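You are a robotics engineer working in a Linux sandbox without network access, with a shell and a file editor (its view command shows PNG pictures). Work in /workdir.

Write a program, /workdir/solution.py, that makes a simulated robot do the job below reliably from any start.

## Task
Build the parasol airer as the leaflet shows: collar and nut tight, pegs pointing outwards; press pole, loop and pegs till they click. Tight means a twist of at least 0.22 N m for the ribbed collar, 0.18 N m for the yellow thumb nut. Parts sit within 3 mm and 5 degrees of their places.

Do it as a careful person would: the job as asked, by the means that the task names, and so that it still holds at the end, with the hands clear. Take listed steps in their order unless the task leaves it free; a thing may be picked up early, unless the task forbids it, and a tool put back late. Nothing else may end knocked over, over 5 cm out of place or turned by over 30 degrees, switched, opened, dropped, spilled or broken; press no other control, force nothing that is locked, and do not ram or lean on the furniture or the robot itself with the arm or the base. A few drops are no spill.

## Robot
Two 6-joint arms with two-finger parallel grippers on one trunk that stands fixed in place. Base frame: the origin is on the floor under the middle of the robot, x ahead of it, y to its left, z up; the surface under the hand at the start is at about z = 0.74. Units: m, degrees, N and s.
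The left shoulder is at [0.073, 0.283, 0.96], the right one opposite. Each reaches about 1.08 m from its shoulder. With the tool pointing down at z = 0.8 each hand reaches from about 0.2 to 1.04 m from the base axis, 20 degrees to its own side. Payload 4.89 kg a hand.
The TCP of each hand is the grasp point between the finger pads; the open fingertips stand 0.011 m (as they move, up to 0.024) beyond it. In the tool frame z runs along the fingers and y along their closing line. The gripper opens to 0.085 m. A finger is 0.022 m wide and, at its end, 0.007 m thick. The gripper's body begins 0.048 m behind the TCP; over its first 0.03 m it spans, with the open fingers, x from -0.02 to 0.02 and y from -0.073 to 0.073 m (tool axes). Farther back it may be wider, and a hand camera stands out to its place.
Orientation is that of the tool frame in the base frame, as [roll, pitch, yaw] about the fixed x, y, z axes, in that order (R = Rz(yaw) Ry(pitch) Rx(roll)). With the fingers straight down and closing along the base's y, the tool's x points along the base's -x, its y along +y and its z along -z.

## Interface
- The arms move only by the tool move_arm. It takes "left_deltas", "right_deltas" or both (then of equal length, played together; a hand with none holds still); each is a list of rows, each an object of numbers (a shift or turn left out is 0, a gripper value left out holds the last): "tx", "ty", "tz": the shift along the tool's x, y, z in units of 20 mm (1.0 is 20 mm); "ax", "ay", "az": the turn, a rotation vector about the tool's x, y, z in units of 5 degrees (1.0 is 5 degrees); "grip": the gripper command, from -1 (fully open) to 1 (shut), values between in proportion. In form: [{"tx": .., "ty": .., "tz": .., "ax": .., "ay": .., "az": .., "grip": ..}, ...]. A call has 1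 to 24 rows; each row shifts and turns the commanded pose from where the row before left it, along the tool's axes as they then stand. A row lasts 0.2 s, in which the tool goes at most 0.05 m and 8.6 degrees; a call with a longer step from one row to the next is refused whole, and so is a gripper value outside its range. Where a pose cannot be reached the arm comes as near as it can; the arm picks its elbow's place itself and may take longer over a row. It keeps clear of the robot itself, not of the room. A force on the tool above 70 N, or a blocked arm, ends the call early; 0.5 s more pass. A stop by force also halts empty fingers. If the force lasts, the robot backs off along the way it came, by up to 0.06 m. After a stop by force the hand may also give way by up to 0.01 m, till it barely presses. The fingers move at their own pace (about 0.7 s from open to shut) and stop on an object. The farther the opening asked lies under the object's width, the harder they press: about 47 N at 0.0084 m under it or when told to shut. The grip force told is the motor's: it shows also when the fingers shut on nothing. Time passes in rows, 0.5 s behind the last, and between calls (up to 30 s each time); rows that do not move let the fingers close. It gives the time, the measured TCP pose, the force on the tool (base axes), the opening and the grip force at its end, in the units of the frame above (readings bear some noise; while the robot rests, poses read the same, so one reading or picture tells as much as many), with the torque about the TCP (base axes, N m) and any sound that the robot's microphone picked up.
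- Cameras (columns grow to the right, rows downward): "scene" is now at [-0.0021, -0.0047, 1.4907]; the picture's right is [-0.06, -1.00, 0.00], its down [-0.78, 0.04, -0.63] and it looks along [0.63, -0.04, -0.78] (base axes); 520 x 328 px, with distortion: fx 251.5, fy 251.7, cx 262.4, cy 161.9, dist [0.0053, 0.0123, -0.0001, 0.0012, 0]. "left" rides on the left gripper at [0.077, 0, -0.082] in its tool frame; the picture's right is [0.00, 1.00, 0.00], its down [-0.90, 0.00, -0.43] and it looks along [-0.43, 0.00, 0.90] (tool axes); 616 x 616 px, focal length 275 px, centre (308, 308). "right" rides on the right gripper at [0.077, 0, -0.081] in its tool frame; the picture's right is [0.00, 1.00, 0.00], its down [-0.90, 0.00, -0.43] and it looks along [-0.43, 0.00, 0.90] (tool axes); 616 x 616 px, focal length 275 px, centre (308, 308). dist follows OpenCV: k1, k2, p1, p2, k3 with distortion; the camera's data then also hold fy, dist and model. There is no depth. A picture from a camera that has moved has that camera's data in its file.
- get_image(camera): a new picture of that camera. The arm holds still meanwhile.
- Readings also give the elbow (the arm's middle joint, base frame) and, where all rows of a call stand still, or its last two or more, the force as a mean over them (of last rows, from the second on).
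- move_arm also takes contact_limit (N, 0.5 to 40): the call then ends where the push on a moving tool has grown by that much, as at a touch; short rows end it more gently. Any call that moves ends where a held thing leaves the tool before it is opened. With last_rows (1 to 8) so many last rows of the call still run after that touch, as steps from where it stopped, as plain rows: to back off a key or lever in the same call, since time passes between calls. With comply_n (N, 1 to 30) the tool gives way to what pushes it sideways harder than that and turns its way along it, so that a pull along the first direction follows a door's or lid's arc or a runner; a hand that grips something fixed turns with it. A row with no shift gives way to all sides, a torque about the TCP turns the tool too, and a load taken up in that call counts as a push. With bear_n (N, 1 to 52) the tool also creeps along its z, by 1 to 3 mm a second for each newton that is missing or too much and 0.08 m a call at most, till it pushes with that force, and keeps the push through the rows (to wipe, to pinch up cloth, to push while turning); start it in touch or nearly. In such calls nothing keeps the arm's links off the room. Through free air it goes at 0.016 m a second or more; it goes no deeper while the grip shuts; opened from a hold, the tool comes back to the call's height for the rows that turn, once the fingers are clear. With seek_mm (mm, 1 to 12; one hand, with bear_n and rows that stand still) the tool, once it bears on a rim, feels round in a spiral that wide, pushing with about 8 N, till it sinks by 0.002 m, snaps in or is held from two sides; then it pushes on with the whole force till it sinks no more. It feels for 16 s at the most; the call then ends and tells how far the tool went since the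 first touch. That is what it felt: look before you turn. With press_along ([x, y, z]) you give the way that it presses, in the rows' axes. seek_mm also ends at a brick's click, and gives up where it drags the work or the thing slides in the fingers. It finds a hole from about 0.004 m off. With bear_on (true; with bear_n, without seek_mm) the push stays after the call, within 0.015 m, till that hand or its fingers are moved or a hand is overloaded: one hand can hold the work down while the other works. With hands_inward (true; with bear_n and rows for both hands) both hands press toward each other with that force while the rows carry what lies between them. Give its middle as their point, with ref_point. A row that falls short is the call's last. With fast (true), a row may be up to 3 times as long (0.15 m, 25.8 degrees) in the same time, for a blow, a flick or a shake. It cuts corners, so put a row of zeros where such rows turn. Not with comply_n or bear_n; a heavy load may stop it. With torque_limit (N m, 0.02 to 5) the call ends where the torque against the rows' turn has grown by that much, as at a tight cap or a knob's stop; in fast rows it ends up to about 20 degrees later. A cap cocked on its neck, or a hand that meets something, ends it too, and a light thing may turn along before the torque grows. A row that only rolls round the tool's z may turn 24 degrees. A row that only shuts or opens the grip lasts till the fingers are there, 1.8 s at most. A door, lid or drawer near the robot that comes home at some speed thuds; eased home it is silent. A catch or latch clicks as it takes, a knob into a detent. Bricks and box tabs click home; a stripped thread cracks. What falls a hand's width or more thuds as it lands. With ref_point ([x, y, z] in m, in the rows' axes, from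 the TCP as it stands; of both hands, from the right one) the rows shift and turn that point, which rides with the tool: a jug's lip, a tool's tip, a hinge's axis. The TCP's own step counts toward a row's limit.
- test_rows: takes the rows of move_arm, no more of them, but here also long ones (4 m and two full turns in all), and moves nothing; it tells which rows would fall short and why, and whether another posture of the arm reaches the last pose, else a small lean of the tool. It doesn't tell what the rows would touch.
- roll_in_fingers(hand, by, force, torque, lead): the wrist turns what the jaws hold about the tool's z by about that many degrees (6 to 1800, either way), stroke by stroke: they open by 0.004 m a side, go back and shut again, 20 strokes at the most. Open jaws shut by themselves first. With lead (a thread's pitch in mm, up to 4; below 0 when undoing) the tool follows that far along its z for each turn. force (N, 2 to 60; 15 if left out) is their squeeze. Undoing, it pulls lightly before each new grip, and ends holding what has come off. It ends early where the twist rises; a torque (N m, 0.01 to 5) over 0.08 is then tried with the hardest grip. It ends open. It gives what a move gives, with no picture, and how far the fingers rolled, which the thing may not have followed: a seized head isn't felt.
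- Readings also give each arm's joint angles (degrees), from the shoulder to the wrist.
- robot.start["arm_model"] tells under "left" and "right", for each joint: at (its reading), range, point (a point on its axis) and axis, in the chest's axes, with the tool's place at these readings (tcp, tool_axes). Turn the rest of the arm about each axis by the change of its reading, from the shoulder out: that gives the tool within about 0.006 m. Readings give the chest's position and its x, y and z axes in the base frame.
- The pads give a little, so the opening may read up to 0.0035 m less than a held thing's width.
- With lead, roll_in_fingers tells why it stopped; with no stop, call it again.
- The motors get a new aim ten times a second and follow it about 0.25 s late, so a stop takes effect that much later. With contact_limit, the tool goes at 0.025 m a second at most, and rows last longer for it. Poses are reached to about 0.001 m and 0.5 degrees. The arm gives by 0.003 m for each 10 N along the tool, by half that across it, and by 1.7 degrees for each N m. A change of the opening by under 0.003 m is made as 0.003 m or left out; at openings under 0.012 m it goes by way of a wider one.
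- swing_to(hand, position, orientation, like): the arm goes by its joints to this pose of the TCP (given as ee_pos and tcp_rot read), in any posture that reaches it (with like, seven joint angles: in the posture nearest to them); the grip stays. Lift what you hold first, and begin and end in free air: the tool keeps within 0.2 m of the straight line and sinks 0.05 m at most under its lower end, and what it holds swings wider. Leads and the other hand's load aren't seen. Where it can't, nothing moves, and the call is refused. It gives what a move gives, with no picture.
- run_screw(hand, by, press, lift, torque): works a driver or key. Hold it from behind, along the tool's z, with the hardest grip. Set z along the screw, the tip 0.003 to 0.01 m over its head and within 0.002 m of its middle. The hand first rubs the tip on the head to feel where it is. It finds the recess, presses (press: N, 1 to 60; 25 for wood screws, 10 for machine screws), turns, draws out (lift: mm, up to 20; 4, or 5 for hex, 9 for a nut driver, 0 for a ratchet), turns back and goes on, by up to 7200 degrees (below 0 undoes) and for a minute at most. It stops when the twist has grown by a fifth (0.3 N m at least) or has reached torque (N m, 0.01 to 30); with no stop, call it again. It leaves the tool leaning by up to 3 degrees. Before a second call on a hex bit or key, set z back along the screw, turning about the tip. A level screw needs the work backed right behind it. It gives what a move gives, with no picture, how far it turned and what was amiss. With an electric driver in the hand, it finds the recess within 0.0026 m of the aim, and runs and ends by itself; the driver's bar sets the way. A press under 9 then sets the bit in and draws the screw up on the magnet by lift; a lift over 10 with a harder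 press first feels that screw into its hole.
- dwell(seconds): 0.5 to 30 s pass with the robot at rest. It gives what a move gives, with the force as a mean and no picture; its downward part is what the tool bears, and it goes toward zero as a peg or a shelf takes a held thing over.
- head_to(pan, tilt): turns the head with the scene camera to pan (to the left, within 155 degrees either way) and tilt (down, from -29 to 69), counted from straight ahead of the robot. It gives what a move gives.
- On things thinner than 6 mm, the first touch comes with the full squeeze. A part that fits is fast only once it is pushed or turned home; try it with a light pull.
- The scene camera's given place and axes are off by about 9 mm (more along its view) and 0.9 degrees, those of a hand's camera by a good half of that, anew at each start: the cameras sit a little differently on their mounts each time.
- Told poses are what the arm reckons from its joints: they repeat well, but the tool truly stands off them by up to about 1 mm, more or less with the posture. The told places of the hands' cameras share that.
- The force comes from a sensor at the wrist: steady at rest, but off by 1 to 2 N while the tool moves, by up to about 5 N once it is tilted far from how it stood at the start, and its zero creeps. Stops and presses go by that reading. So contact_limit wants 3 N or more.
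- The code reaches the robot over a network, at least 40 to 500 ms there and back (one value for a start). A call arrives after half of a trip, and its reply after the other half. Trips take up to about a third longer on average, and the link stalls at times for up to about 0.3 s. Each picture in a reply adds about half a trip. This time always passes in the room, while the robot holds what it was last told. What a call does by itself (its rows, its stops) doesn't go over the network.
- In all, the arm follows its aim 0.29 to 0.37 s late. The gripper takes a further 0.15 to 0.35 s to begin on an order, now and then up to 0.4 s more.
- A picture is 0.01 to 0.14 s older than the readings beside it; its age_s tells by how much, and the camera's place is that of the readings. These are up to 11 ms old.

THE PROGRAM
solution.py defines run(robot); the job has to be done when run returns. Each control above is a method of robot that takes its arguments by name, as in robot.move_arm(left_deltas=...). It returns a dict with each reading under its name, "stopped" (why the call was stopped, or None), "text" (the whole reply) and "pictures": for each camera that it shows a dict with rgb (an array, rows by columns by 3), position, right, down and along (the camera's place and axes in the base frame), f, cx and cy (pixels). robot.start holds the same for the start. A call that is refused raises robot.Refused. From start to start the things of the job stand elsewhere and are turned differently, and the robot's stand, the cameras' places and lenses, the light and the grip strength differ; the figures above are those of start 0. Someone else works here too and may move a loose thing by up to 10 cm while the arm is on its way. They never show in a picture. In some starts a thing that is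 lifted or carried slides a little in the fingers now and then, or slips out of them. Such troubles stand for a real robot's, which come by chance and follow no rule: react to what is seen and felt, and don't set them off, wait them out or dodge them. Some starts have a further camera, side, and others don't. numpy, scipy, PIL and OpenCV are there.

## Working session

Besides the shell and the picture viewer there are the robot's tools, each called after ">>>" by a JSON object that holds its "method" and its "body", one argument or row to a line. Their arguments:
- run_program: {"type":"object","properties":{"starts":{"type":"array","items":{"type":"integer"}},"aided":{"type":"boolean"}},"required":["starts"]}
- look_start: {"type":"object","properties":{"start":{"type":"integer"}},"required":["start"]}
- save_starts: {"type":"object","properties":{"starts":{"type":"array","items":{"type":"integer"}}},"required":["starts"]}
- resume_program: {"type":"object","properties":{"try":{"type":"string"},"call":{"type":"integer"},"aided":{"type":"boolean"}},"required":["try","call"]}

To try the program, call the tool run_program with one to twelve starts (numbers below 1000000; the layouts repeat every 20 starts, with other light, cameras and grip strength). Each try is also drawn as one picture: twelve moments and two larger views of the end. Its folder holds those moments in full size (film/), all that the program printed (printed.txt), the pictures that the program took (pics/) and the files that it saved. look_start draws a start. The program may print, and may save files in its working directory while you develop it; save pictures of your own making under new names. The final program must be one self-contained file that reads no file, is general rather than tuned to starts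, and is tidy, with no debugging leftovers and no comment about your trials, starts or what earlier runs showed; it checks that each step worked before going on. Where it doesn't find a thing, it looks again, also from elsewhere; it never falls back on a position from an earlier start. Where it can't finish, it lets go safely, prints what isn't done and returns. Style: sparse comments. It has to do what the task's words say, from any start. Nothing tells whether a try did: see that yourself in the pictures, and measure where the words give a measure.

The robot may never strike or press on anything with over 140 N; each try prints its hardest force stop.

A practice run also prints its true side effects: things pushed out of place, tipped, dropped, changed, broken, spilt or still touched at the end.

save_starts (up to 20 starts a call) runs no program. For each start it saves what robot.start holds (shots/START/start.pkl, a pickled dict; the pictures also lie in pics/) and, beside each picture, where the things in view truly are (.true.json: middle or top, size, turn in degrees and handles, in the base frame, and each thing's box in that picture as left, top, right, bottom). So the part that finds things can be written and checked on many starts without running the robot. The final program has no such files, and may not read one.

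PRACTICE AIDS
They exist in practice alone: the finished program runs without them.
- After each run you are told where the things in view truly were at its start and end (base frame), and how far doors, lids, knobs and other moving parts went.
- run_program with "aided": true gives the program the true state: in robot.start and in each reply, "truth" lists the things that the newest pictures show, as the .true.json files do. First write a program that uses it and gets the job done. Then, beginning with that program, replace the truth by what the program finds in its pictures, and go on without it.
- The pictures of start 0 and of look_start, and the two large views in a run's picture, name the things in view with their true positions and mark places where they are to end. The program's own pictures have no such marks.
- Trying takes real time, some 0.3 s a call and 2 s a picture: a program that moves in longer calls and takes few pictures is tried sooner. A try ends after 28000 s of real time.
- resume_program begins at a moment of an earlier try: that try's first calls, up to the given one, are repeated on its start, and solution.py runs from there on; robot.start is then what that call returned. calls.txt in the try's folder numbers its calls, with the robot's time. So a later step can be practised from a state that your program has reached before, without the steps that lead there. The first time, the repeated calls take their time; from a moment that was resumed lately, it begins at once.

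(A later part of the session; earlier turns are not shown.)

View /workdir/pics/a.png

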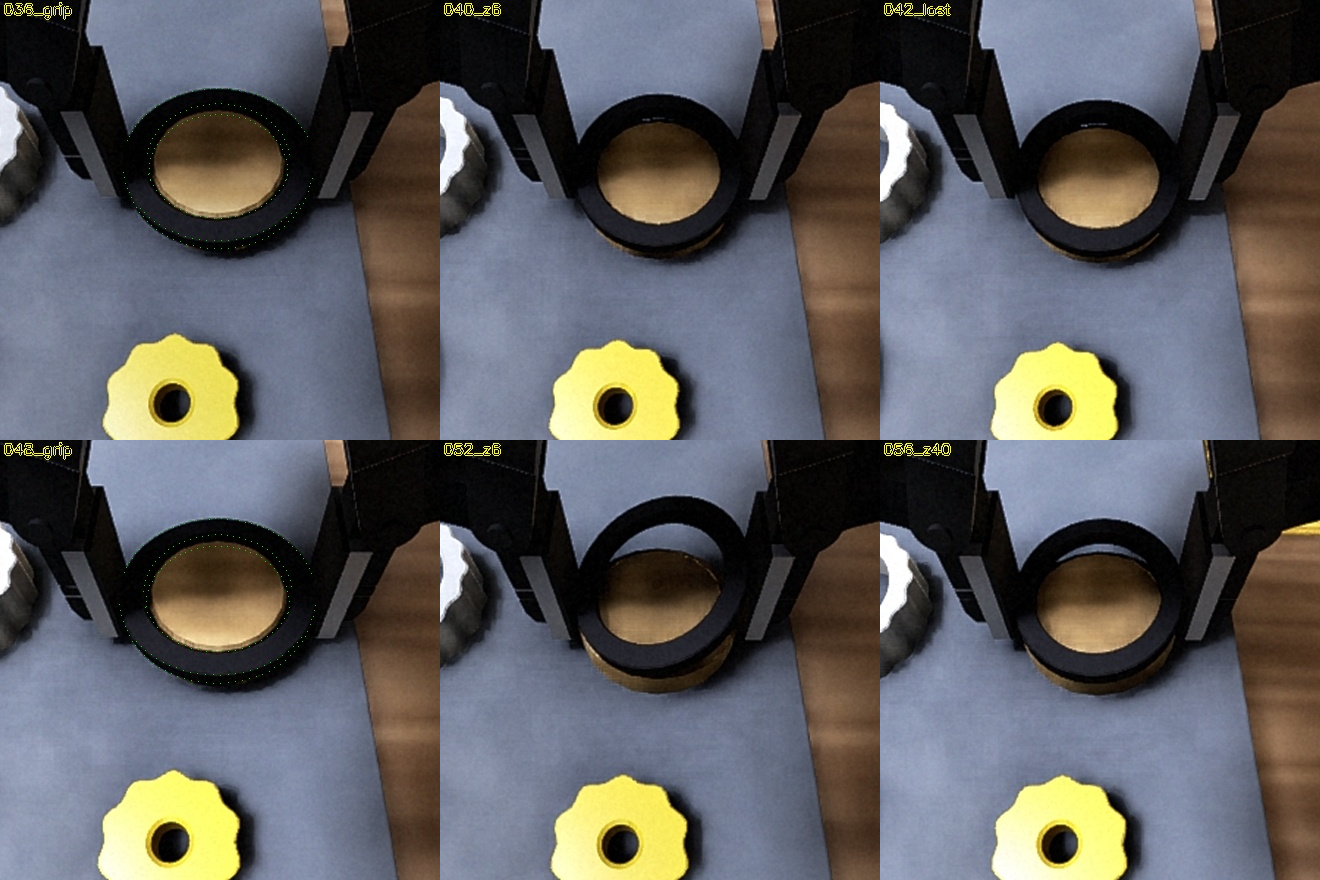

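```bash
cd /workdir; wc -l dev/m*.py; ls runs | tail -5
```

```text
   170 dev/m1_geom.py
   150 dev/m2_shape.py
   127 dev/m3_parts.py
   284 dev/m4_see.py
   256 dev/m5_find.py
   311 dev/m6_move.py
   117 dev/m7_survey.py
   197 dev/m8_grasp.py
   152 dev/m9_handle.py
   139 dev/mA_carry.py
   275 dev/mB_build.py
   120 dev/mC_job.py
    27 dev/meas.py
    34 dev/mklay.py
    51 dev/mock.py
    10 dev/mont.py
  2420 total
024_start24
024_start30
024_start32
024_start33
025_start24
```

```bash
cd /workdir/dev; cat mA_carry.py; cat e5.py; cat x_dev.py
```

```text
from m9_handle import *


# ---------------------------------------------------------------- picking, passing and laying down

class Handling(Planner):
    @contextlib.contextmanager
    def trying(self, hold):
        """Remembers a hold with which something went wrong."""
        try:
            yield hold.hand
        except Trouble:
            self.failed.append((hold.hand, hold.tool))
            raise

    def back_off(self, hand, gap=None):
        if gap is not None:
            hand.load = None
            self.grip(hand, gap)
        self.line(hand, hand.pose @ shift(0, 0, -BACK_OFF))

    def close_on(self, hold):
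        hand, kind = hold.hand, hold.part.kind
        self.grip(hand, 0.056 if kind == 'gasket' else 0)
        if not max(0.002, hold.grasp.width - 0.007) < hand.gap < hold.grasp.width + 0.005:
            self.back_off(hand, hold.opening)
            raise Trouble(f'the fingers did not close on the {kind}')
        hand.load = hold.load()

    def approach(self, hand, T):
        """Goes to a grasp from behind, feeling for what may be in the way."""
        poses = self.track(hand, [T @ shift(0, 0, -0.018)], 0.012, 8) + [T @ shift(0, 0, -k * 0.003) for k in range(5, -1, -1)]
        if self.play({hand: poses}, contact_limit=10)['stopped'] and apart(hand.pose, T)[0] > 0.003:
            self.back_off(hand)
            raise Trouble('the fingers met something on their way in')

    def come_to(self, hold):
        ready = hold.tool @ shift(0, 0, -BACK_OFF)
        self.make_room(hold.hand, hold.tool, ready)
        self.travel(hold.hand, ready, hold.opening)

    def pick(self, hold):
        thing, self.spot = hold.part, hold.part.middle
        with self.trying(hold) as hand:
            self.come_to(hold)
            view, others = self.snap(hand), self.things(thing)
            seen = fit([view], thing, slack((1.5, 1.5, 0.3), (1, 1, 3)), others)
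            log('pre', thing.kind, difference(thing.pose, seen.pose, self.board.pose, thing.middle), '%.2f %.0f' % (seen.support, seen.seen))
            draw(self, 'pre_' + thing.kind, view, [seen])
            contact = apply(hold.tool, fingertip(hold.grasp.width) * Z)
            change = apply(seen.pose @ inv(thing.pose), contact) - contact
            if seen.seen > 40 and (seen.support < 0.33 or norm(change) > 0.004 or apart(seen.pose, thing.pose)[1] > 8):
                thing.merit = 0
                raise Trouble(f'the {thing.kind} is not where it was')
            self.approach(hand, shift(change) @ hold.tool)
            self.close_on(hold)
            self.loose.remove(thing)
            if self.line(hand, hold.lift() @ inv(hold.tool) @ hand.aim, step=0.008, contact_limit=15)['stopped']:
                self.line(hand, shift(change + 2 * MM * Z) @ hold.tool, step=0.008, contact_limit=8)
                self.back_off(hand, hold.opening)
                raise Trouble(f'the {thing.kind} is caught on something')

    def see_load(self, hand, view, others=(), doubt=1):
        """The held part as the hand's own camera shows it."""
        held, pivot = hand.held()[0], apply(hand.pose, (fingertip(hand.gap) - 0.007) * Z)
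        spread = slack((1.5, 0.4, 1), (1.5, 3, 1.5), hand.pose) * doubt
        seen = best_fit([view], held, spread, others, pivot)
        if seen.support < 0.5:
            wider = best_fit([view], held, 3 * spread, others, pivot, searches=3)
            seen = wider if wider.support > seen.support + 0.1 and wider.seen > 0.6 * seen.seen else seen
        log('held', held.kind, difference(held.pose, seen.pose, hand.pose, pivot), '%.2f %.0f' % (seen.support, seen.seen))
        draw(self, 'held_' + held.kind, view, [seen])
        if hand.gap < 0.002 or (seen.seen > 40 and seen.support < 0.25):
            raise Trouble(f'the {held.kind} is not held as it was')
        hand.load = seen.at(inv(hand.pose) @ seen.pose)
        return seen

    def hand_over(self, give, take):
        with self.trying(give) as giver:
            self.make_room(giver, give.tool)
            self.travel(giver, give.tool)
            self.spot = give.part.middle
        seen = self.see_load(giver, self.snap(giver), doubt=1.5)
        with self.trying(take) as taker:
            room, grasp, views = self.room(taker), seen.pose @ take.grasp.pose, []
            sides = (grasp @ turn(axis, side) @ shift(0, 0, -0.07) for side in (28, -28, 15, -15) for axis in (X, Y))
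            for pose in [T for T in sides if room.clearance(taker, T, take.opening) > 0.01][:1] + [grasp @ shift(0, 0, -0.04)]:
                self.travel(taker, pose, take.opening, room)
                views.append(self.snap(taker))
            again = best_fit(views, seen, slack(2.5, 2.5, grasp), pivot=grasp[:3, 3])
            log('taker sees', len(views), difference(seen.pose, again.pose, taker.pose, grasp[:3, 3]), '%.2f' % again.support)
            draw(self, 'take0', views[0], [again]), draw(self, 'take', views[-1], [again])
            if again.support < 0.3:
                raise Trouble(f'the {seen.kind} is not held out as it should be')
            self.approach(taker, again.pose @ take.grasp.pose)
            self.close_on(take)
        self.back_off(giver, give.opening)

    def fetch(self, holds):
        log('plan', holds[0].part.kind, rel(self, holds[0].part.pose), ' | '.join('%s %.2f w%.0f o%.0f %s' % (h.hand.name, h.cost, h.grasp.width * 1000, h.opening * 1000, rel(self, h.tool)) for h in holds))
        self.pick(holds[0])
        if len(holds) > 2:
            self.hand_over(*holds[1:3])
        return holds[-1]

    def lay_down(self, hold):
        with self.trying(hold) as hand:
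            self.make_room(hand, hold.tool)
            self.travel(hand, hold.lift())
            self.spot = hold.part.middle
            self.line(hand, shift(0, 0, -MM) @ hold.tool, step=0.006, contact_limit=5)
        self.back_off(hand, hold.opening)
        hold.part.merit = 0.5
        self.loose.append(hold.part)

    def drag(self, hold, way):
        log('drag', hold.part.kind, rel(self, hold.part.pose), v1(way, 1000), hold.hand.name, rel(self, hold.tool))
        self.spot = hold.part.middle
        with self.trying(hold) as hand:
            self.come_to(hold)
            self.line(hand, hold.tool @ shift(0, 0, -0.005), step=0.008, contact_limit=6)
            self.play({hand: [hand.aim] * 2}, bear_n=6, press_along=(-hand.aim[2, :3]).tolist())
            self.play({hand: [shift(s * way) @ hand.aim for s in eased(norm(way) / 0.008)]}, bear_n=6, press_along=(-hand.aim[2, :3]).tolist())
            self.back_off(hand)
        hold.part.pose = shift(way) @ hold.part.pose

    def free_hands(self):
        """Lays down what the hands still hold."""
        for hand in self.hands:
            if hand.load and (hand.gap < 0.002 or (hand.squeeze < 10 and hand.load.kind != 'gasket')):
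                hand.load = None
        spots = [self.spot]
        for hand in [h for h in self.hands if h.load]:
            hold = self.resting_place(hand, Grasp(inv(hand.load.pose), hand.gap, 0, True), hand.held()[0])
            if hold is None:
                raise Trouble(f'there is no room to lay the {hand.load.kind} down')
            self.lay_down(hold)
            spots = [self.spot] + spots
        return spots
@guarded
def run(robot):
    job=restore(robot,'/workdir/runs/024_start24/ck_035.pkl',Job)
    thing=next(t for t in job.loose if t.kind=='gasket'); hold=job.plan([thing],job.places('gasket'))[0]; hand=hold.hand
    job.come_to(hold)
    for ask,off,twist,dz in ((56,0,50,0),(55,0,50,0),(56,1.3,50,0),(55,1.3,50,0),(54,-1.3,50,0),(55,-1.3,50,0),(55,0,0,0),(55,0,0,-2)):
        job.travel(hand,hold.tool@shift(0,0,-.05),hold.opening)
        view=job.snap(hand); seen=fit([view],thing,slack((1.5,1.5,.3),(1,1,3)),job.things(thing))
        T=shift((seen.middle-thing.middle)*(1,1,0))@up(dz)@hold.tool
        job.approach(hand,T@shift(0,off*MM,0)); G=hand.aim
        job.grip(hand,ask*MM); g0=(hand.gap,hand.squeeze)
        sign=1 if hand.arm.solve(G)['roll']>0 else -1
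        job.play({hand:[up(7*k/7)@G@turn(Z,sign*twist*k/7) for k in range(1,8)]})
        job.line(hand,up(25)@hand.aim,step=.008)
        view=job.snap(hand); held=thing.at(hand.pose@inv(hold.grasp.pose)); s=best_fit([view],held,slack(1.5,3),[])
        log('TRY',ask,off,twist,dz,'grip %.1f/%.0f lifted %.1f/%.0f'%(g0[0]*1000,g0[1],hand.gap*1000,hand.squeeze),'support %.2f'%s.support,difference(held.pose,s.pose,hand.pose,held.middle))
        draw(job,'try',view,[s],box=(308,330,150))
        job.line(hand,T@turn(Z,sign*twist)@shift(0,0,-.001),step=.006); job.back_off(hand,hold.opening)
import pickle,os,time,traceback
np.set_printoptions(precision=2,suppress=True,linewidth=170)
cv2.setNumThreads(1)
LOG=[None]; KEEP=True
def log(*a):
    if LOG[0] is None: LOG[0]=open('log.txt','a')
    print(*a,file=LOG[0],flush=True)
def v1(v,k=1,n=1): return '('+' '.join('%.*f'%(n,x*k) for x in v)+')'
class Spy:
    """counts calls and logs replies"""
    def __init__(s,robot,n=0): s.r=robot; s.start=robot.start; s.Refused=robot.Refused; s.n=n; s.job=None; s.last=robot.start
    def __getattr__(s,name):
        def f(**kw):
            try: r=getattr(s.r,name)(**kw)
            except s.Refused as e:
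                log('REFUSED',name,e); raise
            s.n+=1
            if name not in('get_image','test_rows'):
                s.last=r
                o=' '.join('%s=%s'%(k,np.round(v,3) if not isinstance(v,(str,bool)) else v) for k,v in kw.items() if not k.endswith('_deltas') and k not in('hand','fast')); hs=[k[:-7] for k in kw if k.endswith('_deltas')] or [kw.get('hand')]
                out=''
                for h in hs:
                    if h and s.job:
                        H=getattr(s.job,h); T=frame(Rotation.from_euler('xyz',r[h+'_tcp_rot'],degrees=True).as_matrix(),r[h+'_ee_pos']+H.offset)
                        O=s.job.board.pose[:3,3] if s.job.board else 0
                        out+=' %s p%s e%s %.1f F%s M%s g%.1f/%.0f'%(h[0].upper(),v1(T[:3,3]-O,1000),v1((T-H.aim)[:3,3],1000),apart(T,H.aim)[1],v1(r[h+'_ft_force'],1,0),v1(r[h+'_moment'],1,2),r[h+'_finger_gap']*1000,r[h+'_grip_force'])
                        if name=='move_arm' and not r['stopped'] and 'bear_n' not in kw and apart(T,H.aim)[0]>.003 and hasattr(s.r,'test_rows'):
                            out+=' J%s TEST %s'%(r[h+'_joint angles'],s.r.test_rows(**{h+'_deltas':rows_along(T,[H.aim])})['text'][:300]); s.n+=1
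                extra=[l.replace('the force on the tool changed by as much as was asked; the commanded pose now lies on the row\'s line, as far along as the tool got','TOUCH').replace('stopped in ','') for l in r['text'].split('\n') if l.strip() and not l.startswith(('t:','left_','right_','chest','head pan')) and 'joints allow' not in l]
                log('#%d t%.0f %s %s%s %s'%(s.n,r['t'],name if name!='move_arm' else 'n%d'%len(kw[hs[0]+'_deltas']),o,out,' | '.join(extra)))
            return r
        return f
def pr(T): return '%s %s'%(v1(T[:3,3],1000),v1(Rotation.from_matrix(T[:3,:3]).as_euler('xyz',degrees=True)))
def rel(job,T): return pr(inv(job.board.pose)@T)
class Pick(pickle.Pickler):
    def persistent_id(s,o):
        if type(o).__name__=='Shape':
            for k,v in SHAPES.items():
                if v is o: return ('S',k)
            for k,v in GRIPPERS.items():
                if v is o: return ('G',k)
            if o is CAMERA_HOUSING: return ('C',0)
        if isinstance(o,Spy): return ('R',0)
        if isinstance(o,type) and o.__name__ in globals() and globals()[o.__name__] is o and o.__name__[0].isupper() and o.__name__ not in('Rotation',): return ('T',o.__name__)
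    def reducer_override(s,o):
        if type(o).__name__=='View': o.maps={}
        return NotImplemented
class Unpick(pickle.Unpickler):
    def persistent_load(s,p): return dict(S=lambda k:SHAPES[k],G=lambda k:gripper(k*MM),C=lambda k:CAMERA_HOUSING,R=lambda k:None,T=lambda k:globals().get(k,Survey))[p[0]](p[1])
def checkpoint(job,name):
    G=[t.grasps for t in job.loose]
    for t in job.loose: t.grasps=None
    with open('ck_%s.pkl'%name,'wb') as f: Pick(f).dump((job,job.robot.n))
    for t,g in zip(job.loose,G): t.grasps=g
    log('== checkpoint',name,'call',job.robot.n)
def restore(robot,path,cls=None):
    job,n=Unpick(open(path,'rb')).load()
    if cls: job.__class__=cls
    upgrade(job)
    job.robot=Spy(robot,n); job.robot.job=job
    for h in job.hands:
        p=h.pose; h.read(robot.start)
        if apart(p,h.pose)[0]>.001: log('restored',h.name,(h.pose-p)[:3,3]*1000)
    return job
def upgrade(job):
    for k,v in dict(asides=0,troubled=False,checked=set(),clicked=False,spot=None,failed=[],random=np.random.default_rng(0)).items(): job.__dict__.setdefault(k,v)
    for t in job.things()+[job.board]+[h.load for h in job.hands if h.load]:
        for k,v in dict(riders=(),merit=.5,covered={},home=True).items(): t.__dict__.setdefault(k,v)
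        t.grasps=None; t.shape=SHAPES[t.kind]
def fresh(robot,cls):
    spy=Spy(robot); job=cls(spy); spy.job=job; return job
def keep(name,obj):
    with open(name+'.pkl','wb') as f: Pick(f).dump(obj)
def fetch(path): return Unpick(open(path,'rb')).load()
def overlay(view,things,size=440,pad=12,blockers=(),box=None):
    pts=[]
    for t in things:
        eye=apply(inv(t.pose),view.eye); P,_,_=t.shape.contour(eye); P=apply(t.pose,P[~t.shape.hides(P,eye)])
        P=P[view.shows(P,[b for b in [*things,*blockers] if b is not t])]; pts.append(view.project(P))
    A=np.vstack(pts+[np.zeros((0,2))])
    if box is None and not len(A): box=(308,308,308)
    if box is None: c=(A.min(0)+A.max(0))/2; r=(A.max(0)-A.min(0)).max()/2+pad
    else: c,r=np.array(box[:2]),box[2]
    k=size/(2*r)
    im=cv2.warpAffine(view.rgb,np.array([[k,0,size/2-k*c[0]],[0,k,size/2-k*c[1]]]),(size,size),flags=cv2.INTER_CUBIC)
    for i,uv in enumerate(pts):
        for p in (uv-c)*k+size/2: cv2.circle(im,(int(round(p[0])),int(round(p[1]))),1 if k>2.0 else 0,[(0,220,0),(255,0,0),(0,0,255),(200,0,200),(0,160,160),(255,128,0)][i%6],-1)
    return np.ascontiguousarray(im[::-1,::-1])
def draw(job,name,view,things,**kw):
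    im=overlay(view,things,**kw); name='%03d_%s'%(job.robot.n,name)
    cv2.putText(im,name,(3,14),0,.5,(255,255,0),2); cv2.putText(im,name,(3,14),0,.5,(0,0,0),1)
    cv2.imwrite('o_%s.jpg'%name,im[...,::-1])
    if KEEP: view.picture=None; keep('v_'+name,(view,things,job.things(),[h.pose for h in job.hands],[h.load for h in job.hands]))
def guarded(f):
    def run(robot):
        try: f(robot)
        except Exception as e:
            log(traceback.format_exc()[-900:]); print('EXC',repr(e)[:100])
    return run

def difference(a, b, basis, point):
    C = frame(basis[:3, :3], point)
    return pr(inv(C) @ b @ inv(a) @ C)
```

```bash
cd /workdir/dev; cat m3_parts.py | sed -n 1,127p; cat m8_grasp.py
```

```text
from m2_shape import *


# ---------------------------------------------------------------- the kit (mm; z is up when a part is fitted)

SIDEWAYS = frame(np.column_stack([Y, Z, X]))


def knob(r_hole, r, height, spacing):
    return Shape(spacing).tube(r_hole, r, 0, height).done()


def make_hub():
    s = Shape(1.8).rod(28.7, 0, 22.2).outline(hexagon(16.6), 22.2, 1, hole=True).outline(hexagon(16.6), 0, -1, hole=True)
    for k in range(6):
        s.outline(oblong(13.8, 24.7, -3.8, 3.8), 22.2, 1, turn(Z, 60 * k), hole=True)
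    return s.done()


def make_nut():
    s = Shape(1.5).prism(circle(14.4, 10), 0, 14.2).rim(4.6, 14.2, 1, hole=True).rim(4.6, 0, -1, hole=True)
    for k in range(10):
        s.prism([*circle(14.4, 10)[:2], circle(15.8, 10, 18)[0]], 0, 14.2, turn(Z, 36 * k))
    return s.done()


def make_loop():
    s = Shape(1.5).rod(8.7, 0, 15).rim(4.6, 0, -1, hole=True)
    for k in range(16):
        T = shift(0, 0, 29.5) @ turn(Y, 22.5 * k) @ shift(14.4, 0, 0)
        s.solid(circle(2.9, 8), -3.2, 3.2, T).flank(2.9, -2.4, 2.4, T)
    return s.done()


def make_arm():
    tip = shift(108, 0, 0)
    s = Shape().box(-5, 108, -5, 5, 0, 11.5).rod(7, 0, 11.5, tip).rod(3, 11.5, 21, tip)
    return s.prism([(-5, 0), (5, 0), (5, -15.5), (3.6, -17), (-3.6, -17), (-5, -15.5)], -3.5, 3.5, turn(X, 90)).done()


def make_peg():
    s = Shape().rod(6.8, 0, 12).rim(3.2, 12, 1, hole=True).rim(3.2, 0, -1, hole=True)
    s.box(4, 22.5, -3.9, 3.9, 2.8, 12).box(18.8, 21.2, -1.2, 1.2, -33, 2.8)
    for side in (1, -1):
        for leg in ([(15, -5.8), (12.4, -5.3), (0.5, -42), (7.2, -36)],
                    [(0.5, -42), (7.2, -36), (7.2, -52.4), (2.7, -63), (0.5, -63)]):
            s.prism(np.array(leg) * [side, 1], 13.7, 26.3, SIDEWAYS)
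    return s.done()


def make_racks():
    """What is fixed on the board, about the middle of the foot."""
    s = Shape(3)
    for x in (-30.8, -9, 67.6):
        s.box(x, x + 10, 162, 371.4, 0, 18.8)
    s.box(-105.7, -93.8, 145.4, 384, 62, 71.2).box(-105.7, -93.8, 145.4, 153, 0, 62).box(-105.7, -93.8, 376.4, 384, 0, 62)
    for k in range(6):
        s.rod(2.9, 71.2, 83.6, shift(-99.7, 169.6 + 38 * k, 0))
    for y, x in itertools.product((-14, 66), (-187, -152)):
        s.solid(oblong(x, x + 9, y, y + 10), 0, 20)
    s.rod(2.8, 0, 10, shift(-75, -168, 0))
    s.rod(25, 0, 10, shift(-100, -345, 0)).rod(20, 10, 14, shift(-100, -345, 0))
    s.rod(15, 0, 7.5, shift(-168, -250, 0)).rod(3.2, 7.5, 15, shift(-168, -250, 0))
    return s.done()


SHAPES = dict(
    foot=Shape(2).rod(73.6, 0, 17).rod(20.4, 17, 47.4).outline(hexagon(16), 47.4, 1, turn(Z, 30), hole=True).done(),
    dish=Shape(3).tube(67.6, 71.2, 0, 19, 24).wall(21.6, 68.5, 0, 4).done(),
    gasket=knob(21.6, 28.7, 4.7, 2),
    collar=knob(21.6, 28.7, 15.8, 2),
    pole=Shape(2.5).prism(hexagon(16), 0, 160).rod(13.2, 130.3, 136.3).rod(3.6, 160, 205.3).done(),
    hub=make_hub(),
    arm=make_arm(),
    disc=Shape().rod(28.5, 0, 8.8).rim(4.5, 8.8, 1, hole=True).rim(4.5, 0, -1, hole=True).done(),
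    nut=make_nut(),
    loop=make_loop(),
    peg=make_peg(),
    racks=make_racks(),
    leaflet=Shape(5).box(0, 3, -210, 210, 0, 310, turn(Y, 28.5)).solid(oblong(0, 130, -210, 210), 0, 2).done(),
    board=Shape(6).box(-203.4, 123.6, -388.3, 388.3, -9, 0).done(),
)
BOARD_EDGE = Shape(3).outline(oblong(-203.4, 123.6, -388.3, 388.3), 0, 1).edges
BOARD_EDGE = np.vstack(BOARD_EDGE)[:, :3]


# ---------------------------------------------------------------- the gripper

OPEN = 0.085
GRIPPERS = {}


def fingertip(gap):
    """How far the fingertips stand beyond the tool point at this opening."""
    return np.sqrt(0.0575 ** 2 - (0.037 - (0.0854 - gap) / 2) ** 2) - 0.033


def gripper(gap):
    key = round(gap / MM)
    if key not in GRIPPERS:
        g, tip = key / 2, fingertip(key * MM) / MM
        crank = np.arcsin(37 / 57.5) - np.arcsin((g - 5.7) / 57.5) - 0.13
        y, z = 30.6 + 31.8 * np.cos(crank), -83 + 31.8 * np.sin(crank)
        s = Shape(5, -0.8)
        for side in (1, -1):
            for half, poly in ((11, oblong(g, g + 6.6, tip - 37.5, tip)),
                               (9.5, [(g + 6, tip - 5), (g + 11.5, tip - 6), (g + 13.5, tip - 38), (g + 6, tip - 38)]),
                               (16, [(g + 1, tip - 38), (g + 14, tip - 37), (g + 28, tip - 47), (g + 28, tip - 55), (g, tip - 48)]),
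                               (20, [(g, tip - 46), (g + 29, tip - 50), (y + 8, z + 3), (y + 5, z - 7), (6, -80)])):
                s.prism(np.array(poly) * [side, 1], -half, half, SIDEWAYS)
        s.prism([(-18, -48), (18, -48), (41, -80), (41, -104), (-41, -104), (-41, -80)], -20, 20, SIDEWAYS)
        s.rod(41, -170, -100).box(-62, -30, -22, 22, -130, -84)
        GRIPPERS[key] = s.done()
    return GRIPPERS[key]


def pad_edges(gap):
    """The edges that a hand's own camera sees on its open finger pads."""
    s, g = Shape(0.7).solid(oblong(-1, 1, -1, 1), -1, 1), gap / MM / 2
    for a, b in (((-10.65, g, -22), (-10.65, g, 6)), ((-7, g, 12.1), (7, g, 12.1)), ((11, g + 1.5, 8.9), (11, g + 5.5, 8.9)),
                 ((11, g + 1.45, -22), (11, g + 1.45, 7)), ((11, g + 2, -25.05), (11, g + 5.5, -25.05))):
        for side in (1, -1):
            s.edge(np.array(a) * [1, side, 1], np.array(b) * [1, side, 1], X, -X, np.eye(4))
    return s.done()


CAMERA_HOUSING = Shape(6).box(35, 104, -23, 23, -125, -70).done()
from m7_survey import *


# ---------------------------------------------------------------- ways to hold the parts

class Grasp:
    """The tool's pose in a part's axes, the part's width there, and what speaks against holding it so."""

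    def __init__(self, pose, width, cost, clear=None):
        self.pose, self.width, self.cost, self.clear = pose, width, cost, clear

    def spares(self, shape):
        """Whether the pads alone touch the part."""
        if self.clear is None:
            P = apply(inv(self.pose), shape.points)
            self.clear = min(gripper(min(self.width + gap, OPEN)).distance(P).min() for gap in (0.005, 0.016)) > 1.5 * MM
        return self.clear


def pinches(points, closing, width, depths, tilts=(0,), spins=(0,), cost=lambda point, tilt, camera: 0):
    """Grasps from above whose fingertips pass a point by a depth (mm), the approach tilted about the closing line."""
    grasps = []
    for point, tilt, depth, side, spin in itertools.product(points, tilts, depths, (1, -1), spins):
        z = rotvec(closing * np.radians(tilt)) @ -Z
        pose = axes(z, side * closing, np.array(point) * MM + z * (depth * MM - fingertip(width * MM)))
        grasps.append(Grasp(turn(Z, spin) @ pose, width * MM, 0.15 * depths.index(depth) + cost(point, tilt, pose[:3, 0]), True))
    return grasps


def across(width, height, depths, step=15):
    return pinches([(0, 0, height / 2)], Y, width, depths, spins=range(0, 180, step))


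TILTS = (0, 20, -20, 40, -40)
FITTING = dict(
    dish=pinches([(0, 69.4, 12)], Y, 3.6, (6, 3), spins=range(0, 360, 15)),
    gasket=across(57.4, 4.7, (4.5, 1.2)), collar=across(58.5, 15.8, (5, 2)), hub=across(57.4, 22.2, (3, 0), 10),
    disc=across(57, 8.8, (3.4, 2)), nut=across(31.5, 14, (4.5, 2)),
    pole=pinches([(0, 0, z) for z in (60, 75, 90, 105)], X, 16, (6, 3, 0), (45, -45, 55, -55), (0, 60, 120),
                 lambda point, tilt, camera: abs(point[2] - 100) / 40),
    arm=pinches([(x, 0, 5.75) for x in range(14, 95, 8)], Y, 10, (7, 4, 2), TILTS,
                cost=lambda point, tilt, camera: abs(point[0] - 18) / 40 + abs(tilt) / 60 + 0.8 * (camera[0] > 0)),
    peg=pinches([(3, 0, 6)], Y, 13.6, (4.5, 3), TILTS, cost=lambda point, tilt, camera: abs(tilt) / 60 + 0.5 * (camera[0] > 0)),
    loop=pinches([(0, 0, 29.5)], Y, 5.8, (12, 8, 4), TILTS[:3], cost=lambda point, tilt, camera: abs(tilt) / 15))


def found_grasps(thing):
    """Grasps on a part as it lies, wherever two opposite faces of it can meet the pads."""
    shape, upward, grasps = thing.shape, thing.pose[2, :3], []
    spins = (0, 90) if thing.kind in ('arm', 'peg') else (0, 60, 120) if thing.kind == 'pole' else range(0, 180, 30)
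    for face, skew, tilt in itertools.product([Z] + [turn(Z, spin)[:3, 0] for spin in spins], (0, 13, -13, 26, -26), TILTS + (55, -55)):
        level = unit(cross(face, upward))
        closing = rotvec(level * np.radians(skew)) @ face
        if abs(face @ upward) > 0.9 or abs(closing @ upward) > 0.6:
            continue
        widest = 0.018 if thing.kind == 'peg' and abs(face[1]) > 0.5 else 0.078
        T = axes(rotvec(closing * np.radians(tilt)) @ cross(closing, level), closing)
        Q = np.column_stack([shape.points @ T[:3, :3], shape.skin[:, 3:] @ face, shape.points @ face])
        for x in np.arange(Q[:, 0].min() - 0.001, Q[:, 0].max() + 0.001, max(0.003, np.ptp(Q[:, 0]) / 22)):
            slab = Q[np.abs(Q[:, 0] - x) < 0.012]
            for tip in slab[:, 2].min() + np.array([5, 7.5, 10, 13, 17]) * MM:
                outer = slab[slab[:, 2] < tip + 0.5 * MM]
                q = outer[(outer[:, 2] < tip - 2.2 * MM) & (np.abs(outer[:, 0] - x) < 0.009)]
                if len(q) < 4 or np.ptp(q[:, 4]) < np.ptp(outer[:, 4]) - 0.3 * MM:
                    continue
                low, high = outer[:, 1].min(), outer[:, 1].max()
                a, b = q[(q[:, 1] < low + 1.3 * MM) & (q[:, 3] < -0.85), 0], q[(q[:, 1] > high - 1.3 * MM) & (q[:, 3] > 0.85), 0]
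                touch, width = min(len(a), len(b)) * shape.spacing ** 2, high - low
                if touch > 15 and 0.003 < width < widest and max(a.min(), b.min()) < min(a.max(), b.max()) + 0.1 * width:
                    pose = T @ shift(x, (low + high) / 2, tip - fingertip(width))
                    cost = abs(skew) / 18 + max(0, 1 - touch / 110) + ((np.r_[a, b].mean() - x) / 0.007) ** 2 + 0.8 * (width > 0.07)
                    grasps += [Grasp(pose @ turn(Z, side), width, cost) for side in (0, 180)]
    return grasps


def touches(thing):
    """Shut fingertips set on top of a part as it lies."""
    P, back, grasps = apply(thing.pose, thing.shape.points), inv(thing.pose), []
    for spot in np.unique(np.round(P[:, :2] / 0.006), axis=0) * 0.006:
        off = norm(P[:, :2] - spot)
        if off.min() < MM:
            top, cost = P[off < 0.011, 2].max(), norm(spot - P[:, :2].mean(0)) / 0.025
            for yaw, lean in itertools.product(range(0, 360, 30), (0, 20, -20)):
                pose = pointing_down((*spot, top + abs(lean) * 0.1 * MM), yaw, lean) @ shift(0, 0, -fingertip(0))
                grasps.append(Grasp(back @ pose, 0, cost + abs(lean) / 40, True))
    return grasps


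BACK_OFF = 0.05
PLAY_IN, PLAY_OUT = (16, 11, 7), (10, 6)


def awkwardness(hand, T):
    q = hand.arm.posture(T)
    if q is None:
        return np.inf
    return (angle(T[:3, 2], -Z) / 50) ** 2 + 0.3 * (q['roll'] / 150) ** 4 + 0.3 * ((q['bend'] - 90) / 60) ** 4 + 0.5 * (q['pitch'] / 100) ** 4


class Hold:
    """A hand with a grasp on a part that is at a pose in a room; its opening is known once it has been checked."""

    def __init__(self, hand, grasp, part, room, plays, cost=0.0, rise=0.0):
        self.hand, self.grasp, self.part, self.room, self.plays, self.rise = hand, grasp, part, room, plays, rise
        self.tool, self.opening, self.checked = part.pose @ grasp.pose, None, False
        self.cost = cost + awkwardness(hand, self.tool)

    def check(self):
        """Finds the widest opening that leaves room about the fingers, and adds a cost for tightness."""
        if not self.checked:
            self.checked, best = True, np.inf
            shut = self.room.clearance(self.hand, self.tool, self.grasp.width) if self.grasp.spares(self.part.shape) else 0
            if self.rise and shut > 0.7 * MM:
                shut = min(shut, *(self.room.clearance(self.hand, shift(0, 0, self.rise * k) @ self.tool, self.grasp.width) for k in (0.5, 1)))
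            for k, play in enumerate(self.plays):
                gap, least = min(self.grasp.width + play * MM, OPEN), shut
                for back in (0, 0.012, 0.03, BACK_OFF):
                    if least > 0.7 * MM:
                        least = min(least, self.room.clearance(self.hand, self.tool @ shift(0, 0, -back), gap))
                cost = 0.3 * k + 0.3 * max(0, 3 - least / MM)
                if least > 0.7 * MM and cost < best:
                    self.opening, best = gap, cost
                if best <= 0.3 * (k + 1):
                    break
            self.cost += best
        return self.cost < np.inf

    def load(self):
        return self.part.at(inv(self.grasp.pose))

    def lift(self):
        """The pose to which the part is raised straight, before it is carried off."""
        if self.rise:
            return shift(0, 0, self.rise) @ self.tool
        T, need = self.tool, min(self.room.clearance(self.hand, self.tool, self.grasp.width), 0.003)
        for k in range(1, 9):
            higher = shift(0, 0, 0.004 * k) @ self.tool
            if self.room.clearance(self.hand, higher, self.grasp.width) < need:
                break
            T = higher
        return T

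    def is_reachable(self):
        """Whether the hand can get there and away again."""
        if not (Route(self.hand, self.room, self.opening, None).leads_out(self.tool @ shift(0, 0, -BACK_OFF))
                and Route(self.hand, self.room, self.grasp.width, self.load()).leads_out(self.lift())):
            self.cost = np.inf
        return self.cost < np.inf


def best_holds(holds, count, patience=200):
    good = []
    for hold in sorted((h for h in holds if h.cost < np.inf), key=lambda h: h.cost)[:patience]:
        if len(good) >= count and hold.cost > sorted(h.cost for h in good)[count - 1]:
            break
        if hold.check():
            good.append(hold)
    return sorted(good, key=lambda h: h.cost)[:count]


def first_reachable(holds):
    return next((hold for hold in best_holds(holds, 6) if hold.is_reachable()), None)


def pick_holds(hands, thing, room, grasps):
    centre = thing.shape.points.mean(0)
    grasps = [g for g in grasps if g.clear is not False and thing.pose[2, :3] @ g.pose[:3, 2] < -0.4]
    grasps = [g for g in grasps if not room.surely_blocks(thing.pose @ g.pose, min(g.width + 0.007, OPEN))]
    return [Hold(hand, g, thing, room, PLAY_IN, g.cost + 3 * max(0, -hand.side * thing.middle[1] - 0.05) + 8 * norm(g.pose[:3, 3] - centre))
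            for hand in hands for g in grasps]


def grips_agree(giving, taking, spare=0.014):
    """Whether a second hand can come to its grasp and the first can let go, without touching each other."""
    if angle(giving.pose[:3, 2], taking.pose[:3, 2]) < 60:
        return False
    bodies = [Thing('hand', giving.pose, shape) for shape in (gripper(giving.width + spare), gripper(giving.width), CAMERA_HOUSING)]
    for back, shape in itertools.product((0, 0.025), (gripper(taking.width + spare), gripper(taking.width), CAMERA_HOUSING)):
        P = apply(taking.pose @ shift(0, 0, -back), shape.points[::3])
        if min(body.distance(P).min() for body in bodies) < 0.005:
            return False
    return True


def meetings(giver, giving, taker, taking, spots):
    """Poses of a part in the air for passing it from hand to hand, the easiest first."""
    across = (giving.pose[:3, 2] - taking.pose[:3, 2]) * taker.side
    middle = (giving.pose[:3, 3] + taking.pose[:3, 3]) / 2
    down = giving.pose[:3, 2] + taking.pose[:3, 2] + 1e-3 * giving.pose[:3, 0]
    found, level = [], axes(-Z, Y) @ inv(axes(down, across, middle))
    for yaw, spin in itertools.product((0, 25, -25, 50, -50), range(0, 360, 20)):
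        turned = turn(Z, yaw) @ turn(Y, spin) @ level
        if max(turned[2, :3] @ g.pose[:3, 2] for g in (giving, taking)) < 0.1:
            for cost, spot in spots:
                part = shift(spot) @ turned
                found.append((cost + awkwardness(giver, part @ giving.pose) + awkwardness(taker, part @ taking.pose), part))
    return [pair for pair in sorted(found, key=lambda pair: pair[0]) if pair[0] < np.inf]
```

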